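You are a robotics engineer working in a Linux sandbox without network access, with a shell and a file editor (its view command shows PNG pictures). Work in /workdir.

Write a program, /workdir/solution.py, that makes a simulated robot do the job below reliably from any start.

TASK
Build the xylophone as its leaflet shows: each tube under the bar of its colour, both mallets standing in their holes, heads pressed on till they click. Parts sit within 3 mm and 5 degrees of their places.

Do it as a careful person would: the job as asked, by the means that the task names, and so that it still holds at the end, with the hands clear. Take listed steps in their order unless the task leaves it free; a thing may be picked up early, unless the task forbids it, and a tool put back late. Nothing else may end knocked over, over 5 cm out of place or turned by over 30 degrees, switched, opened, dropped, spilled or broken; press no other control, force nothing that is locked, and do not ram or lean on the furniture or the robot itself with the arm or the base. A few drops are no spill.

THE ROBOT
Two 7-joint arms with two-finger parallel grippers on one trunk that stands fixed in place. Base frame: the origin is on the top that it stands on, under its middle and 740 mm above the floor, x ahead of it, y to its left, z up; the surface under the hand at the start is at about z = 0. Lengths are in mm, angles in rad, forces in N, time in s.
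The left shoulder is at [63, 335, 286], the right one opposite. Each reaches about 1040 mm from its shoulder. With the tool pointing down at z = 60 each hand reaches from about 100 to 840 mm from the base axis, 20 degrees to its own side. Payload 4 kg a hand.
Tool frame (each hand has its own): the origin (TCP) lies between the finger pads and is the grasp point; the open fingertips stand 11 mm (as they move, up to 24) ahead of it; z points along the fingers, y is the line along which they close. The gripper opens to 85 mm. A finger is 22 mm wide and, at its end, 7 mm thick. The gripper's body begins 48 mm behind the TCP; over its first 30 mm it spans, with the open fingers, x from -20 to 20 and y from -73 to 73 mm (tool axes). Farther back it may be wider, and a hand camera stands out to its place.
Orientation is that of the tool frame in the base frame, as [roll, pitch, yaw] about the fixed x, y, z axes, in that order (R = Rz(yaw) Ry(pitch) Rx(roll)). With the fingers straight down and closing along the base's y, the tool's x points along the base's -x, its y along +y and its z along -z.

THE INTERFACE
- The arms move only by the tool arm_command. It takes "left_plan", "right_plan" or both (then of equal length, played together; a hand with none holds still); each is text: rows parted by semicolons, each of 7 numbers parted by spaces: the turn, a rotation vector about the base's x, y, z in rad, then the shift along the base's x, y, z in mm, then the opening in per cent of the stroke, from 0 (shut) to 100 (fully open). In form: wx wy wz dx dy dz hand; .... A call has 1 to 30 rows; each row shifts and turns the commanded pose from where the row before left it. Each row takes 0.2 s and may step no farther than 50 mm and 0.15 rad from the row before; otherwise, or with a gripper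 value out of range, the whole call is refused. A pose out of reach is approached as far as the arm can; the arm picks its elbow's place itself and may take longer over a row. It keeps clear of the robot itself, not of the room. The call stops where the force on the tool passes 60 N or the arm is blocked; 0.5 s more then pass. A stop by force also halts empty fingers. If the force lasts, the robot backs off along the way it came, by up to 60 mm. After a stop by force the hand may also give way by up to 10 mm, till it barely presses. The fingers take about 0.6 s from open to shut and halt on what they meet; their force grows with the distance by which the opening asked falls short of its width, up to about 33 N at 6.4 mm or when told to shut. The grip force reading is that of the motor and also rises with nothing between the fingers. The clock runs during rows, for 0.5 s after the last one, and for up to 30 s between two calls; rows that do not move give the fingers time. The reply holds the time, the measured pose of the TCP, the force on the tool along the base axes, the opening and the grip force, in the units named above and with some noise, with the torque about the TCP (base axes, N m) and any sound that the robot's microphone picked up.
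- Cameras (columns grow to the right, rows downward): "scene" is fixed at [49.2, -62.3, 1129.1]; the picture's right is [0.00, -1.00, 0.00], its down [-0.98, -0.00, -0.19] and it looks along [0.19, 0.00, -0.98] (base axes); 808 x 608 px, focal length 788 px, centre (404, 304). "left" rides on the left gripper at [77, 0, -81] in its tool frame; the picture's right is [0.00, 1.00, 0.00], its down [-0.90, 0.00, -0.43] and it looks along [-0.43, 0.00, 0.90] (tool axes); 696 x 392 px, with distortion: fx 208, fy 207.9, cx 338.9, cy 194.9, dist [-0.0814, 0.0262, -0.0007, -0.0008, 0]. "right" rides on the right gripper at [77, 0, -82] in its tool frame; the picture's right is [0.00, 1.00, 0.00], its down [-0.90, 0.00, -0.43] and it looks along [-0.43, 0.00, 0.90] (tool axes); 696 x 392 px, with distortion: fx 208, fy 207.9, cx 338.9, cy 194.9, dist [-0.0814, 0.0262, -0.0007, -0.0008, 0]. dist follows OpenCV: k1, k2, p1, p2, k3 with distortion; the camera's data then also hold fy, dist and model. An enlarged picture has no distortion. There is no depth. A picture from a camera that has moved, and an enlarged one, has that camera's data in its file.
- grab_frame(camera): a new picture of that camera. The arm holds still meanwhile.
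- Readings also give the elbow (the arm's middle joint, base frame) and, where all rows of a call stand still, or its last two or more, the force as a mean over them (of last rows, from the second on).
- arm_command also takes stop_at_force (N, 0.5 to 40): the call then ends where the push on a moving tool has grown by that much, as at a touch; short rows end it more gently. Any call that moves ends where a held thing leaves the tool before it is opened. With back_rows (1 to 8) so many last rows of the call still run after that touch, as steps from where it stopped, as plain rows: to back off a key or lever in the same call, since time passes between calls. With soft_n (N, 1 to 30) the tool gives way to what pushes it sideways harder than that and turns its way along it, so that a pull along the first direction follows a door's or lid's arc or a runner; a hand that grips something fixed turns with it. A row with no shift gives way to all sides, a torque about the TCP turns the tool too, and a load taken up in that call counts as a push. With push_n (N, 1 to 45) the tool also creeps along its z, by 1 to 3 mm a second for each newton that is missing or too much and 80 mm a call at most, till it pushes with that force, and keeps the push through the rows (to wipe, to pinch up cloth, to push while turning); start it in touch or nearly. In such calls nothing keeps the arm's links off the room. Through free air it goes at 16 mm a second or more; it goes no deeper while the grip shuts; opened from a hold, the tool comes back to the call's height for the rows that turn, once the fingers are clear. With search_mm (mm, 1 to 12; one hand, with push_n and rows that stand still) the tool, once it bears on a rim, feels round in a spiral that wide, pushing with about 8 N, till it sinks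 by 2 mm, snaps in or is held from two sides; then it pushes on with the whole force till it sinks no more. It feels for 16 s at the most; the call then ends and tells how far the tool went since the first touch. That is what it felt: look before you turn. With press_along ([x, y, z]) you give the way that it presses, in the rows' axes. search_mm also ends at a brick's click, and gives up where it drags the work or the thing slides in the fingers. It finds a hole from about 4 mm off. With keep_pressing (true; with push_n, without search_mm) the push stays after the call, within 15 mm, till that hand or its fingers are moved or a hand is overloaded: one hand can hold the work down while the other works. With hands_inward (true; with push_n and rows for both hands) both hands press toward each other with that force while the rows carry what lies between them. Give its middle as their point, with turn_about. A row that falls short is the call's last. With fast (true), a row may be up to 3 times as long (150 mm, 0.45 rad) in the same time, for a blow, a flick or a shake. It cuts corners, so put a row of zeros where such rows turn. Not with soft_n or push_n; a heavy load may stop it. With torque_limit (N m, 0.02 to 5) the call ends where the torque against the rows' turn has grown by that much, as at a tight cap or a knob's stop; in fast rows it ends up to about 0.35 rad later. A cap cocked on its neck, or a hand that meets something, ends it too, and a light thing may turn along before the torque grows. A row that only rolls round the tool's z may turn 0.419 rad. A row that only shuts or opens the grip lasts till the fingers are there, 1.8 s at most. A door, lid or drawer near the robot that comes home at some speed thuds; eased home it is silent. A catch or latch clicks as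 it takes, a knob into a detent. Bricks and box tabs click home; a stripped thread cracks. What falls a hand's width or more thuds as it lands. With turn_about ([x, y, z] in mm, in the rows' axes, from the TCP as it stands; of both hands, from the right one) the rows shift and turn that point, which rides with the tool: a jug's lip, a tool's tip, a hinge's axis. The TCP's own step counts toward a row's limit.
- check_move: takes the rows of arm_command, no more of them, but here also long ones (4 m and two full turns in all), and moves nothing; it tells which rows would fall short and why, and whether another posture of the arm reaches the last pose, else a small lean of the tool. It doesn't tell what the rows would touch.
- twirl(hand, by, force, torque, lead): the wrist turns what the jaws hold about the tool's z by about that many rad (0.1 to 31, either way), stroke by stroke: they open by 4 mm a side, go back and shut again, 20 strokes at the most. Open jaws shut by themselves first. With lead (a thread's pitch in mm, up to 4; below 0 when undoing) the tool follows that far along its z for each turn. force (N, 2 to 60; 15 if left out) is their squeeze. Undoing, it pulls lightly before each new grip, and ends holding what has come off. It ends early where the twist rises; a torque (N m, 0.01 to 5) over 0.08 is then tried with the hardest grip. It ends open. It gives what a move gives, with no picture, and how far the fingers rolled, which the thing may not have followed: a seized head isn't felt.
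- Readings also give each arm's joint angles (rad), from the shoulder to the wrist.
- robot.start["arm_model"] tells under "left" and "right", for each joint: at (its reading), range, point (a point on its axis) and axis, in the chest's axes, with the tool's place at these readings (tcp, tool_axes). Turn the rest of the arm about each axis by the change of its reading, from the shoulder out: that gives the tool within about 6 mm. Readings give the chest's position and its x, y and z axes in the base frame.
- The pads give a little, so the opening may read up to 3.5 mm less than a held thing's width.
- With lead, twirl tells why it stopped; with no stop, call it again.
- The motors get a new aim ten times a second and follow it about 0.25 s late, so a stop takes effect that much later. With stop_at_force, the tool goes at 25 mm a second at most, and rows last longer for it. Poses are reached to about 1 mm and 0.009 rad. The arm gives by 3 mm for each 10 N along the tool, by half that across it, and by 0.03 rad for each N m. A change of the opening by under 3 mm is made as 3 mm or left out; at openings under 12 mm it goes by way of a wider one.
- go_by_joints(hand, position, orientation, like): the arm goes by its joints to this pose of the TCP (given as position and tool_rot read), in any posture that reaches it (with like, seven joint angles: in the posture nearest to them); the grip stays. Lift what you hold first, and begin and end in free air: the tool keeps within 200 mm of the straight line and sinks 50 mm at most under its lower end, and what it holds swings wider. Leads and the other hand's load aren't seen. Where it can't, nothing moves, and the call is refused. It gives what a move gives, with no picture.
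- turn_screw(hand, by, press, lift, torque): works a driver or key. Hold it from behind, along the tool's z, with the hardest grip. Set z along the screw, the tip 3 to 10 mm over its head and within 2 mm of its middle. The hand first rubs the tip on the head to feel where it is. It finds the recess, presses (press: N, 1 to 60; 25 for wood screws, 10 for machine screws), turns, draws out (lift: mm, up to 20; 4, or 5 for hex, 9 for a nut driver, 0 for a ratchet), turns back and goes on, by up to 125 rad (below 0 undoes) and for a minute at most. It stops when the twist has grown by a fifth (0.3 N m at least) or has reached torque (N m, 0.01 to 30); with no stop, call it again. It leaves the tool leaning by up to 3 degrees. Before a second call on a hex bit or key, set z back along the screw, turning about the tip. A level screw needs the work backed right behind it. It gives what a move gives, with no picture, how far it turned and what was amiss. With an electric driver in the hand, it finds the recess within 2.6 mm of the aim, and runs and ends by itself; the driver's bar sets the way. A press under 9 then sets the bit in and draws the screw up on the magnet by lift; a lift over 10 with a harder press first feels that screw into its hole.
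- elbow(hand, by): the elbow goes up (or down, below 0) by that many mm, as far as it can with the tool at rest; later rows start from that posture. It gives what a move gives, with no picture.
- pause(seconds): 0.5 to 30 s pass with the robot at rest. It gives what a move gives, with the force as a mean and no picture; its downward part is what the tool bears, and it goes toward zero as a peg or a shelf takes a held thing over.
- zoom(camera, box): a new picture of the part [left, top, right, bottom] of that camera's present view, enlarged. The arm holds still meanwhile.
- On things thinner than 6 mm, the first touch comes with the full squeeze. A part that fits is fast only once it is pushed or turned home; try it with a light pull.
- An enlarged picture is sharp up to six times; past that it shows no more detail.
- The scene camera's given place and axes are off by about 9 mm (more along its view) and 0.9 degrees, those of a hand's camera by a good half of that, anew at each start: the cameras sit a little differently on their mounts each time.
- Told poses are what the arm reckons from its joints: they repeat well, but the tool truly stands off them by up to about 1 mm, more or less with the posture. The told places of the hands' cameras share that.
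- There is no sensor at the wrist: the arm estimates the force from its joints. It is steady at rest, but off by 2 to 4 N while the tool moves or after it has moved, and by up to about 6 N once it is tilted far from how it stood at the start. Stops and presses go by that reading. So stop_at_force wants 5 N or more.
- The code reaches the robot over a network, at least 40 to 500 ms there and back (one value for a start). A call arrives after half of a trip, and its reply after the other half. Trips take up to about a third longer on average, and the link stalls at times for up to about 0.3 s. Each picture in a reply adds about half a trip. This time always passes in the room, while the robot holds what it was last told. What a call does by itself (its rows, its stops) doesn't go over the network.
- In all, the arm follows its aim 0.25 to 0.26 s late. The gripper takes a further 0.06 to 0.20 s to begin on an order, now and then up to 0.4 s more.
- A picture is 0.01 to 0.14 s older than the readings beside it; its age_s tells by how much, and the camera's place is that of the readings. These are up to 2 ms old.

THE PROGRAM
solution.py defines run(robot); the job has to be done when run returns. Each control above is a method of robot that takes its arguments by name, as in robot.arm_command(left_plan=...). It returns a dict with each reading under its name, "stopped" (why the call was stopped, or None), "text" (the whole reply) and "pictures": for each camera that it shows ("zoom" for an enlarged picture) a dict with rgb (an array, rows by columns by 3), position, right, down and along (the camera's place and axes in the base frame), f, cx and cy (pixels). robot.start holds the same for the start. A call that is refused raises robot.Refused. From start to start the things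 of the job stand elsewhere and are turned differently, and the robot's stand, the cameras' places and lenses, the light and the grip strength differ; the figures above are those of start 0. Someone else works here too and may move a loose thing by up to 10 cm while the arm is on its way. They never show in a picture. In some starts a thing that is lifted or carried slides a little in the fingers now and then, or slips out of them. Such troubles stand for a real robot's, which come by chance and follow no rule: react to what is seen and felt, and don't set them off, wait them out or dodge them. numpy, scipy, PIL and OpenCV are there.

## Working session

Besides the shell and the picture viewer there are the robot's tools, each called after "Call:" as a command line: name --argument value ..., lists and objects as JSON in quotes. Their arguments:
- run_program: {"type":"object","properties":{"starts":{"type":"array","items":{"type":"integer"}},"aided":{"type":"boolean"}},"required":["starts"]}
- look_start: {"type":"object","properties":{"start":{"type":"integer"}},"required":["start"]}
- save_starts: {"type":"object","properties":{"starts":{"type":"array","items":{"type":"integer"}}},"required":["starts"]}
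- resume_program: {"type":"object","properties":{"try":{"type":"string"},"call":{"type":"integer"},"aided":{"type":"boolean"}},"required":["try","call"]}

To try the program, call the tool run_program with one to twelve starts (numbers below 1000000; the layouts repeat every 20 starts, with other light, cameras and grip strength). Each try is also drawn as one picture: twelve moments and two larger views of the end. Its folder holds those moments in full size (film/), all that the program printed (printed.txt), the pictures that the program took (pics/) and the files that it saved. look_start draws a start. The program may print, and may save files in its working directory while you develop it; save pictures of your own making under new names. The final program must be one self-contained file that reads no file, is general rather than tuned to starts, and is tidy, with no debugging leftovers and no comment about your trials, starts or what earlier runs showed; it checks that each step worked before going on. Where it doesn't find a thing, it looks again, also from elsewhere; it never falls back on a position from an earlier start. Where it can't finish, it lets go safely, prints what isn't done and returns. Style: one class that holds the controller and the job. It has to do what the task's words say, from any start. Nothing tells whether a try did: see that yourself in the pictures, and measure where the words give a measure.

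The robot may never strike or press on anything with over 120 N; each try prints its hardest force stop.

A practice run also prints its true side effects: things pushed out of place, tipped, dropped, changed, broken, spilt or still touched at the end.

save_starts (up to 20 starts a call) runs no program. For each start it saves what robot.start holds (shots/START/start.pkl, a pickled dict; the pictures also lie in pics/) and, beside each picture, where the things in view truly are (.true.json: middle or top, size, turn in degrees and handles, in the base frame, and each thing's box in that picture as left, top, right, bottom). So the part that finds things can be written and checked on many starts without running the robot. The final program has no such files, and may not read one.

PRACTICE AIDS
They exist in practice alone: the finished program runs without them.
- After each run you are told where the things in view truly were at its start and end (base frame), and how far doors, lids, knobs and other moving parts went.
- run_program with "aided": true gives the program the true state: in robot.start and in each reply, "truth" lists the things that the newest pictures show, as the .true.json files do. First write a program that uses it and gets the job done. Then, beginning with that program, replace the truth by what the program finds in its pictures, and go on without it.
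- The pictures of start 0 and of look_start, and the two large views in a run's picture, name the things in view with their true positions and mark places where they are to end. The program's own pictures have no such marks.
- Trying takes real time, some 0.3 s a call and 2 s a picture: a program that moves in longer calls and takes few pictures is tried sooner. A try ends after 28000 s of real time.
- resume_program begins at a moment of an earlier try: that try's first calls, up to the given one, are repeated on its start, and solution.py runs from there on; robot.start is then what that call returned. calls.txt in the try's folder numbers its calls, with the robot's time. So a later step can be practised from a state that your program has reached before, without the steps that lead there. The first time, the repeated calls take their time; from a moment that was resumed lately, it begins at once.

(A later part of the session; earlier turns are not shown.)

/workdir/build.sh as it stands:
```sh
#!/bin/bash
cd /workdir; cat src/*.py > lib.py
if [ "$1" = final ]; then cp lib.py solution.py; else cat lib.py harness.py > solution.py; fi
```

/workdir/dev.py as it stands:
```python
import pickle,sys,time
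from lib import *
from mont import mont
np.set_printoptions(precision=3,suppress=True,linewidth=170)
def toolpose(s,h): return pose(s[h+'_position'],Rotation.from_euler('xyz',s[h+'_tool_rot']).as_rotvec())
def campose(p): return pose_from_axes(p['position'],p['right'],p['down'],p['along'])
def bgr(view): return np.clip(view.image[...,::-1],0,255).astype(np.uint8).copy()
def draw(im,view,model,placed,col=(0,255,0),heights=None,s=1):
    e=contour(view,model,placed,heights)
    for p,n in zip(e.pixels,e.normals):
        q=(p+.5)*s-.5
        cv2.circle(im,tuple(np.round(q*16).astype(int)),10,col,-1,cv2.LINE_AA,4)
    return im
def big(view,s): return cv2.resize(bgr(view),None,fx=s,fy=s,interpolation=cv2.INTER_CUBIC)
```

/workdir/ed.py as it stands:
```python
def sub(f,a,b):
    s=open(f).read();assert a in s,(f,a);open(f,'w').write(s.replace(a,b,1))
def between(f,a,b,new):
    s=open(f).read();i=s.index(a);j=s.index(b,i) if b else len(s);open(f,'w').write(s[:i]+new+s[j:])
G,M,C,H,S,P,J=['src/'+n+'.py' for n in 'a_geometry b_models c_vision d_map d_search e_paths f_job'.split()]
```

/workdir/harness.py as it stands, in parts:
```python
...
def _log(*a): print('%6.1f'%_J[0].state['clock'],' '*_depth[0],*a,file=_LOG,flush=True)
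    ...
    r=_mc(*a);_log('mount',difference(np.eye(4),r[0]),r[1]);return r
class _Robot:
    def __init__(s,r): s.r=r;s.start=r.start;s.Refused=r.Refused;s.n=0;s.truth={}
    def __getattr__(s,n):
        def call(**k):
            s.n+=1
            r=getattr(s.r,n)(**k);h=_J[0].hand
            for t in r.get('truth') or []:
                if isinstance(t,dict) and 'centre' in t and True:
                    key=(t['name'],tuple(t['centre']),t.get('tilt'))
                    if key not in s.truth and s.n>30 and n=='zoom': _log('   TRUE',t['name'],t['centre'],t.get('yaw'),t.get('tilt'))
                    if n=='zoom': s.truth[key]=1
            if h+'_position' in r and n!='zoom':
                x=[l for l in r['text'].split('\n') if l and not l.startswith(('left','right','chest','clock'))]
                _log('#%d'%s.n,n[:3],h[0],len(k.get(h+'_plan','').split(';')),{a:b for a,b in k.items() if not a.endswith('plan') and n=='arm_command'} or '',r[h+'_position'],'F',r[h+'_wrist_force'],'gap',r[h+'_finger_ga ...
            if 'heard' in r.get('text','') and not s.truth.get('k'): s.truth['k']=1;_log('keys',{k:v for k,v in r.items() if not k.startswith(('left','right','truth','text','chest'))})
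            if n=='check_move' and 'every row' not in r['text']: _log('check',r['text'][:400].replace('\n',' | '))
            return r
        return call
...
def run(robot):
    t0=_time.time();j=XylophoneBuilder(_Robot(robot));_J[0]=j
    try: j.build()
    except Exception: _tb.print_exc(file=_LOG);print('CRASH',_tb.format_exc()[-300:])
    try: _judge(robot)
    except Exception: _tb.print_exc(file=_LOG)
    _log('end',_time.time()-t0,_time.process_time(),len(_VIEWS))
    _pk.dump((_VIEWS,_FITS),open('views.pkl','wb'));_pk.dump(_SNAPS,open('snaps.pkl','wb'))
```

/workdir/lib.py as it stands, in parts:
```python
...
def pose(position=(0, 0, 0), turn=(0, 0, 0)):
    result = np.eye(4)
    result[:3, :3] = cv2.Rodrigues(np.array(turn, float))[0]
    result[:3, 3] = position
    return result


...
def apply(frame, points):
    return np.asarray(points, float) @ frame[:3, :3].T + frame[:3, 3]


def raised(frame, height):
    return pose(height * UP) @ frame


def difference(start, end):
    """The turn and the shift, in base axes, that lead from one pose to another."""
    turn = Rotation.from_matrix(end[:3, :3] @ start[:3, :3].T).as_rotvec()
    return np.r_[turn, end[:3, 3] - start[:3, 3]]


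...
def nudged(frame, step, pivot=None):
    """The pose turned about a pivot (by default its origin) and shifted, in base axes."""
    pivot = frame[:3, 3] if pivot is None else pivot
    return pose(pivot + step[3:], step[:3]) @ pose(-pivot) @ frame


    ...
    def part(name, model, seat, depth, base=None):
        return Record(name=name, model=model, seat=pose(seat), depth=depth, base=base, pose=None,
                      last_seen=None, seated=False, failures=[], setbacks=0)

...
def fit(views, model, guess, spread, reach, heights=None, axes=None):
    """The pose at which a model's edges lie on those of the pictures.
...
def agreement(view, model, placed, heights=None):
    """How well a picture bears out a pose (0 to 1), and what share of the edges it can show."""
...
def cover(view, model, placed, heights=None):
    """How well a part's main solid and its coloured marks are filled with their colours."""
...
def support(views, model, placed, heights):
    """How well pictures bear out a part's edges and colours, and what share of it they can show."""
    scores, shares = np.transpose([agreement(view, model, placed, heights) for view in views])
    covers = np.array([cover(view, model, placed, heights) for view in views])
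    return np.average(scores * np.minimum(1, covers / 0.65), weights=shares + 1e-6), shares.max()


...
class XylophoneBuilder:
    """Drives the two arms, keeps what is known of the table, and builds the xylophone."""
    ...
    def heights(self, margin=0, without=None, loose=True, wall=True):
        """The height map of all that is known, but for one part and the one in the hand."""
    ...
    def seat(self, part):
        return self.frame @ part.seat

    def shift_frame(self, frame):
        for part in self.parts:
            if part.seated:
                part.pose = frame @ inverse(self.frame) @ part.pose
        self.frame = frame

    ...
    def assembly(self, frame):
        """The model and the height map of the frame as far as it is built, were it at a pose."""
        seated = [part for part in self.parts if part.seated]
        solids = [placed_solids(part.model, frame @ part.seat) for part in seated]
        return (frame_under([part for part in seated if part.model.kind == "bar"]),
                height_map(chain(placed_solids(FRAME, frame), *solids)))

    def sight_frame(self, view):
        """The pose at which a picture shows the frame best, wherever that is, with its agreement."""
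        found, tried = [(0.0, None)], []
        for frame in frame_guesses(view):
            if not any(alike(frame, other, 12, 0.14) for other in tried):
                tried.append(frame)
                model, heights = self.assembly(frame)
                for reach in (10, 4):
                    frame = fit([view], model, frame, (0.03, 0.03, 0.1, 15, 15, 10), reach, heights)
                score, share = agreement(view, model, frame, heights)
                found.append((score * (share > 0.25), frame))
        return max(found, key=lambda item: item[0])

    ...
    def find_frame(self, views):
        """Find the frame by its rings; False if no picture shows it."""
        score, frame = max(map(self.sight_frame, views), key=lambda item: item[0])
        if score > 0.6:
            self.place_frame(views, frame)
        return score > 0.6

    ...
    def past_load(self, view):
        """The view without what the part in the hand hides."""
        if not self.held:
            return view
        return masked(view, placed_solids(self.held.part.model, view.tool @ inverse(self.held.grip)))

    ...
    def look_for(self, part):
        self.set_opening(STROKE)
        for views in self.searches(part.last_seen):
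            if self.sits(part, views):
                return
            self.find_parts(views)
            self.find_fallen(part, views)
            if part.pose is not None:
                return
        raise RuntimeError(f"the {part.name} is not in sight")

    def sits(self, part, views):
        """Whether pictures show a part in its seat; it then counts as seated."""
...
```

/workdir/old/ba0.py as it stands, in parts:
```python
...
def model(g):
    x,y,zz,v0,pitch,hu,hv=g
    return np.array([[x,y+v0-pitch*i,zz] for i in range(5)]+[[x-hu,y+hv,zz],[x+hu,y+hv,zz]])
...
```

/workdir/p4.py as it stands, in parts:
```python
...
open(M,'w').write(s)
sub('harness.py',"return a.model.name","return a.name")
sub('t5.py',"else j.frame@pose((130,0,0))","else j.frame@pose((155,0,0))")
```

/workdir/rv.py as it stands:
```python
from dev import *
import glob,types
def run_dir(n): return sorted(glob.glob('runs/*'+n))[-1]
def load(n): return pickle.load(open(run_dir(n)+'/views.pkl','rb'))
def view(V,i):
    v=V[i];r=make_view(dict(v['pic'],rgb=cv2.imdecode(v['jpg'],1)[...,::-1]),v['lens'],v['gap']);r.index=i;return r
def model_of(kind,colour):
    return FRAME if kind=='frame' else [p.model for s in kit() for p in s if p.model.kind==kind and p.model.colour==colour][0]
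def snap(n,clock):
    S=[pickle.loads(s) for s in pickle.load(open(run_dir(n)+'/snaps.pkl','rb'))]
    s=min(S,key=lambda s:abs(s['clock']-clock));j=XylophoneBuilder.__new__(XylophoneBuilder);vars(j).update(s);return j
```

View /workdir/v/a.jpg

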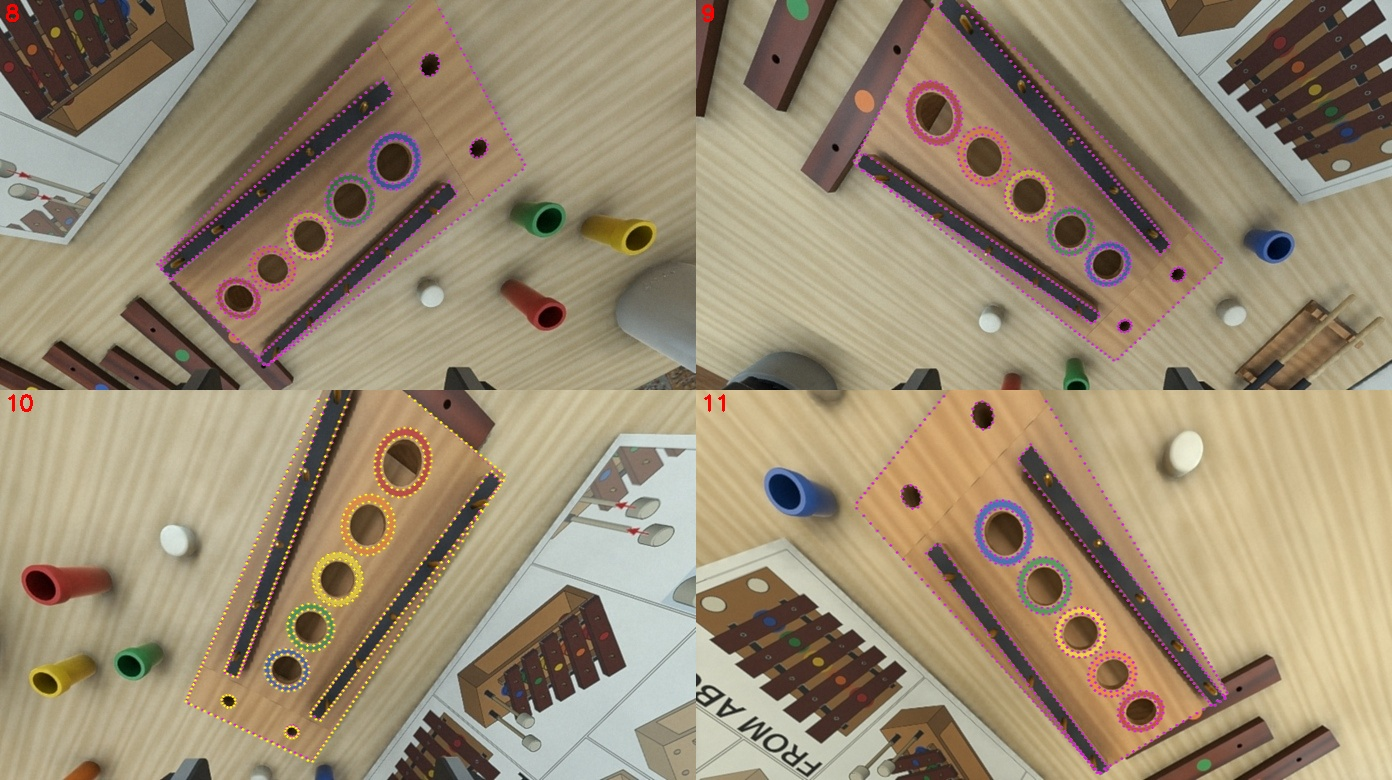

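```bash
cd /workdir && cat > p6.py <<'EOF'
from ed import *
sub(J,'''                model, heights = self.assembly(frame)
                for reach''','''                model, heights = self.assembly(raised(frame, -12))
                for reach''')
EOF
python p6.py && ./build.sh && (python t20.py 0 > o1.txt & python t20.py 1 > o2.txt; wait); cat o1.txt o2.txt | sed 's/array//g; s/np.float64//g; s/[()]//g' | cut -c1-170
cat > t21.py <<'EOF'
from rv import *
for n,clock,sets in (('015_start173',485,((89,90,91),(94,95,96),(99,100,101))),('015_start173',740,((126,127,128),(131,132,133))),('015_start163',418,((83,84,85),))):
    V,F=load(n)
    for idx in sets:
        j=snap(n,clock);j.hand=V[idx[0]]['hand'];old=j.frame
        vs=[j.past_load(view(V,i)) for i in idx];print(n,[round(j.sight_frame(v)[0],2) for v in vs],j.find_frame(vs),old[:3,3],j.frame[:3,3],difference(old,j.frame)[2])
V,F=load('015_start173');j=snap('015_start173',614);j.find_frame([view(V,i) for i in (108,109,110)]);print(j.frame[:3,3])
p=j.parts[10]
for idx in ((107,),(108,109,110),(108,),(109,),(110,)):
    vs=[view(V,i) for i in idx];seat,H=j.seat(p),j.heights(without=p,wall=False)
    pl=fit(vs,p.model,seat,(0.02,0.02,0.005,0.4,0.4,4),4,H,pose(apply(seat,(0,0,p.depth/2))));print(idx,np.round(support(vs,p.model,pl,H),2),difference(seat,pl),[np.round(agreement(v,p.model,pl,H),2) for v in vs],[round(cover(v,p.model,pl,H),2) for v in vs])
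EOF
python t21.py
```

```text
014_start141 [0.84, 0.85, 0.85], 0.36, [0.2, 0.3], [0.3, 0.2, 0.2] [0.86, 0.84, 0.84], 0.45, [ 0.3, -0.6], [-0. ,  0.2,  0. ] 8.0s
014_start143 [0.83, 0.85, 0.82], 0.35, [ 0.4, -0.9], [ 0. , -0.1, -0. ] [0.86, 0.86, 0.83], 0.22, [ 1.4, -1.6], [-0.,  0., -0.] 6.7s
014_start148 [0.83, 0.85, 0.84], 0.25, [ 0.3, -0.6], [-0.3, -0.1, -0.2] [0.89, 0.86, 0.86], 0.31, [-0.3, -0.9], [-0. ,  0.2,  0.1] 6.0s
014_start152 [0.84, 0.85, 0.89], 0.24, [18. , 43.6], [0., 0., 0.] [0.85, 0.82, 0.81], 0.39, [18. , 44.1], [-0.1,  0.2,  0.1] 5.5s
014_start154 [0.83, 0.82, 0.83], 0.34, [58.1, 30. ], [-0.1,  0.2,  0.2] [0.82, 0.84, 0.84], 0.31, [56.9, 29.9], [ 0.3,  0.1, -0.1] 4.8s
014_start158 [0.87, 0.84, 0.85], 0.24, [ 0.3, -0.7], [ 0.1, -0. , -0.1] [0.89, 0.86, 0.88], 0.27, [0.6, 0.3], [0.4, 0.2, 0.2] 6.3s
015_start160 [0.84, 0.84, 0.88], 0.22, [ 0.1, -1.2], [0.1, 0. , 0. ] [0.87, 0.83, 0.85], 0.22, [-1.1, -0.4], [0. , 0.1, 0. ] 9.6s
015_start163 [0.86, 0.86, 0.84], 0.28, [-0.3,  0.4], [-0.1, -0. ,  0. ] [0.88, 0.86, 0.86], 0.38, [ 1.6, -1.3], [ 0.3,  0. , -0.3] 8.6s
015_start172 [0.84, 0.86, 0.87], 0.38, [0.6, 0.4], [0.1, 0. , 0. ] [0.86, 0.82, 0.85], 0.28, [-0. , -1.5], [ 0.1, -0. , -0. ] 4.3s
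015_start174 [0.86, 0.85, 0.85], 0.3, [ 0.4, -0.6], [0.1, 0.1, 0.1] [0.84, 0.86, 0.86], 0.28, [ 0.8, -1.3], [-0., -0.,  0.] 4.7s
014_start142 [0.84, 0.84, 0.85], 0.29, [1.3, 0.4], [0.5, 0.3, 0.2] [0.86, 0.82, 0.83], 0.51, [ 1.2, -0.7], [0.1, 0. , 0. ] 7.0s
014_start145 [0.82, 0.84, 0.86], 0.39, [-0. ,  0.4], [0.7, 0.2, 0.3] [0.88, 0.83, 0.86], 0.26, [0.9, 0.9], [-0. ,  0.1,  0. ] 11.4s
014_start149 [0.86, 0.31, 0.84], 0.34, [0.1, 0.3], [-0.2, -1.4, -0.4] [0.86, 0.83, 0.85], 0.32, [-0.1, -0.2], [-0.1,  0.4,  0.2] 9.0s
014_start153 [0.84, 0.85, 0.88], 0.25, [-0.1,  0. ], [ 0.1,  0. , -0. ] [0.88, 0.84, 0.86], 0.4, [0.3, 2. ], [0.1, 0.1, 0. ] 5.3s
014_start157 [0.82, 0.83, 0.87], 0.28, [1.3, 0.9], [0.1, 0.2, 0.1] [0.88, 0.83, 0.85], 0.26, [ 0. , -0.4], [0.1, 0. , 0. ] 8.5s
014_start159 [0.83, 0.84, 0.85], 0.38, [-1.7,  0.3], [0.6, 0.3, 0.3] [0.88, 0.82, 0.83], 0.36, [0. , 0.1], [-0.4,  0.4,  0.3] 7.6s
015_start162 [0.85, 0.86, 0.88], 0.26, [ 0.4, -1.5], [0., 0., 0.] [0.87, 0.84, 0.86], 0.24, [1.7, 0.7], [0.1, 0.4, 0.2] 10.5s
015_start169 [0.85, 0.84, 0.86], 0.47, [-0.6, -0. ], [-0.1,  0.1,  0.1] [0.88, 0.85, 0.86], 0.23, [-1.2,  0.2], [0. , 0.1, 0. ] 6.3s
015_start173 [0.84, 0.84, 0.84], 0.27, [-1.3,  0.2], [ 0.1, -0.8, -0.4] [0.87, 0.82, 0.85], 0.26, [-0.6, -1. ], [-0.1,  0.1, -0. ] 6.6s
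015_start176 [0.82, 0.84, 0.82], 0.36, [ 0.2, -0.5], [ 0.2,  0. , -0.1] [0.89, 0.87, 0.84], 0.22, [-0.5, -2.1], [0. , 0.2, 0.1] 6.7s
015_start173 [np.float64(0.69), np.float64(0.68), np.float64(0.52)] True [377.53  -11.098  -0.   ] [376.886  -9.579  -0.006] -0.012243835056470446
015_start173 [np.float64(0.7), np.float64(0.69), np.float64(0.54)] True [377.53  -11.098  -0.   ] [377.088  -9.491  -0.013] -0.01146073666943146
015_start173 [np.float64(0.7), np.float64(0.7), np.float64(0.52)] True [377.53  -11.098  -0.   ] [377.09   -9.278  -0.009] -0.012708281114640906
015_start173 [np.float64(0.68), np.float64(0.69), np.float64(0.51)] True [376.909  -8.301   0.   ] [376.829  -9.562  -0.004] 0.0032810678400666472
015_start173 [np.float64(0.69), np.float64(0.7), np.float64(0.53)] True [376.909  -8.301   0.   ] [376.961  -9.369  -0.013] 0.003951483172450906
015_start163 [np.float64(0.75), np.float64(0.19), np.float64(0.73)] True [ 327.004 -410.089   -0.   ] [ 327.409 -409.7      0.013] 0.0004076397177139379
[378.375  -8.704   0.004]
(107,) [0.87 0.28] [-0.006  0.007 -0.     0.118  0.108  1.211] [array([0.87, 0.28])] [1.0]
(108, 109, 110) [0.61 0.63] [ 0.005 -0.008  0.     0.123  0.099 -1.133] [array([0.85, 0.62]), array([0.78, 0.63]), array([0.22, 0.63])] [0.71, 0.8, 0.61]
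(108,) [0.81 0.63] [ 0.    -0.001  0.    -0.022  0.083  0.034] [array([0.81, 0.63])] [0.71]
(109,) [0.79 0.63] [ 0.009  0.     0.    -0.063  0.09   1.112] [array([0.79, 0.63])] [0.76]
(110,) [0.83 0.63] [-0.001  0.015  0.    -0.171 -0.016  0.45 ] [array([0.83, 0.63])] [0.68]
```

```bash
cd /workdir && cat > p6.py <<'EOF'
from ed import *
sub(J,'''            if self.sits(part, views):
                return
''','''            if any(self.sits(part, [view]) for view in views) or self.sits(part, views):
                return
''')
EOF
python p6.py; ./build.sh; for f in $(grep -l "slipped out" runs/*/log.txt); do echo "$f"; grep -B3 -m1 "slipped out" $f | grep "^ *[0-9.]* *#\|slipped" | sed 's/  */ /g; s/ q .*|/ /; s/ q [-0-9. ]*/ /' | cut -c1-170; done
```

```text
runs/011_start127/log.txt
 455.9 #267 arm r 5 {'stop_at_force': 8.0} [236.7, 260.6, 25.6] F [-0.2, 0.9, -0.2] gap 48.4 
 457.7 #268 arm r 1 [236.9, 260.7, 26.0] F [-0.2, 0.9, -0.2] gap 0.0 
 459.1 !! take RuntimeError('the blue bar slipped out')
runs/013_start122/log.txt
 384.2 #264 arm l 1 [545.1, 280.8, 29.1] F [1.6, 0.8, 2.0] gap 28.1 
 386.2 #265 arm l 4 [545.7, 280.3, 69.5] F [1.0, 1.2, 0.7] gap 0.0 stopped in row 4 (left hand): the held thing left the tool; the commanded pose is now the measured one
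 387.6 !! take RuntimeError('the blue bar slipped out')
runs/013_start131/log.txt
 400.6 #268 arm r 1 [354.0, 7.3, 26.7] F [0.6, -0.3, -0.3] gap 28.1 
 402.7 #269 arm r 4 [354.7, 7.3, 66.7] F [0.9, 0.6, -1.3] gap 0.0 stopped in row 4 (right hand): the held thing left the tool; the commanded pose is now the measured one
 404.1 !! take RuntimeError('the blue bar slipped out')
runs/013_start134/log.txt
 453.5 #319 arm r 1 [251.0, -170.3, 29.6] F [-0.4, -1.4, 1.8] gap 27.9 
 454.6 #320 arm r 4 [251.0, -169.9, 70.0] F [-1.1, -1.1, -2.0] gap 0.0 stopped in row 4 (right hand): the held thing left the tool; the commanded pose is now the measured
 456.0 !! take RuntimeError('the red bar slipped out')
runs/013_start136/log.txt
 350.2 #199 arm l 9 [298.7, -193.7, 170.7] F [-1.2, -0.3, 1.3] gap 0.0 stopped in row 4 (left hand): the held thing left the tool; the commanded pose is now the measured 
 351.9 !! travel RuntimeError('the orange bar slipped out')
runs/013_start139/log.txt
 390.2 #277 arm l 1 [383.2, 295.7, 29.2] F [-0.7, -0.7, 0.8] gap 27.9 
 392.0 #278 arm l 4 [383.1, 295.6, 69.1] F [-0.9, 0.2, 0.0] gap 0.0 stopped in row 4 (left hand): the held thing left the tool; the commanded pose is now the measured one
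 393.4 !! take RuntimeError('the orange bar slipped out')
runs/014_start148/log.txt
 300.2 #190 arm r 1 [171.1, -134.4, 28.9] F [0.7, 0.9, -0.6] gap 28.1 
 302.2 #191 arm r 4 [171.7, -134.5, 68.9] F [-0.4, 1.8, -2.5] gap 0.0 stopped in row 4 (right hand): the held thing left the tool; the commanded pose is now the measured 
 303.5 !! take RuntimeError('the orange bar slipped out')
runs/014_start149/log.txt
 466.6 #276 arm l 16 [382.9, -44.2, 175.4] F [2.9, -0.3, 0.9] gap 0.0 stopped in row 11 (left hand): the held thing left the tool; the commanded pose is now the measured 
 469.8 !! travel RuntimeError('the blue bar slipped out')
runs/015_start162/log.txt
 329.7 #229 arm l 1 [440.2, 429.6, 27.4] F [-0.7, 2.7, 2.7] gap 28.1 
 331.5 #230 arm l 4 [440.5, 429.5, 67.2] F [-0.9, 1.5, 1.5] gap 0.0 stopped in row 4 (left hand): the held thing left the tool; the commanded pose is now the measured one
 332.9 !! take RuntimeError('the yellow bar slipped out')
runs/015_start169/log.txt
 340.2 #221 arm l 1 [484.7, 320.4, 26.4] F [-0.4, -0.2, -1.1] gap 28.0 
 341.5 #222 arm l 4 [485.0, 320.6, 66.6] F [-2.0, 0.6, -1.2] gap 0.0 stopped in row 4 (left hand): the held thing left the tool; the commanded pose is now the measured on
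 342.8 !! take RuntimeError('the yellow bar slipped out')
runs/015_start174/log.txt
 408.9 #269 arm r 1 [141.7, -85.5, 29.2] F [3.1, -0.5, 1.3] gap 28.1 
 410.2 #270 arm r 4 [142.0, -85.1, 68.9] F [0.3, -0.9, -1.7] gap 0.0 stopped in row 4 (right hand): the held thing left the tool; the commanded pose is now the measured o
 411.7 !! take RuntimeError('the blue bar slipped out')
```

```bash
cd /workdir && cat > p6.py <<'EOF'
from ed import *
sub('harness.py','''            s.n+=1
''','''            s.n+=1
            if n=='arm_command' and _DROP[0]:
                key=_J[0].hand+'_plan';rows=k[key].split('; ');_DROP[0]=False
                at=int(_RNG[0].integers(1,max(2,len(rows)-1)));rows=rows[:at+2]+['0 0 0 0 0 0 0']*5
                gap=(_J[0].held.part.model.width+8)/.85
                rows=[r if not at<=i<at+4 else r.rsplit(' ',1)[0]+' %.1f'%gap for i,r in enumerate(rows)][:30]
                k[key]='; '.join(rows);_log('INJECT drop',_J[0].held.part.name,'row',at)
''')
sub('harness.py','class _Robot:','''_DROP=[False];_RNG=[None];_INJ={}
#INJECT
_carry=XylophoneBuilder.carry
def _carry2(self,part,goals,height):
    k=part.model.kind
    if _INJ.get(k,(0,0))[0]>0 and part.setbacks==0 and _RNG[0].random()<_INJ[k][1]:
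        _INJ[k]=(_INJ[k][0]-1,_INJ[k][1]);_DROP[0]=True
    if _INJ.get('frame',(0,0))[0]>0 and part.setbacks==0 and _RNG[0].random()<_INJ['frame'][1]:
        _INJ['frame']=(_INJ['frame'][0]-1,_INJ['frame'][1]);d=_RNG[0].uniform(-1,1,3)*(25,60,.15)
        self.shift_frame(nudged(self.frame,np.array([0,0,d[2],-abs(d[0]),d[1],0])));_log('INJECT frame',d)
        if len(goals)==1: goals=[self.seat(part)]
    return _carry(self,part,goals,height)
XylophoneBuilder.carry=_carry2
class _Robot:''')
sub('harness.py',"    t0=_time.time();","    _RNG[0]=np.random.default_rng(int(robot.start['pictures']['scene']['rgb'].astype(int).sum()))\n    t0=_time.time();")
EOF
python p6.py; cat > build.sh <<'EOF'
#!/bin/bash
cd /workdir; cat src/*.py > lib.py
if [ "$1" = final ]; then cp lib.py solution.py; else cat lib.py harness.py | sed "s/^#INJECT/_INJ=dict($1)/" > solution.py; fi
EOF
./build.sh "bar=(2,.5)" && python -c "import solution" && grep -n "^_INJ" solution.py; rm -f log.txt
```

```text
1802:_INJ=dict(bar=(2,.5))
```

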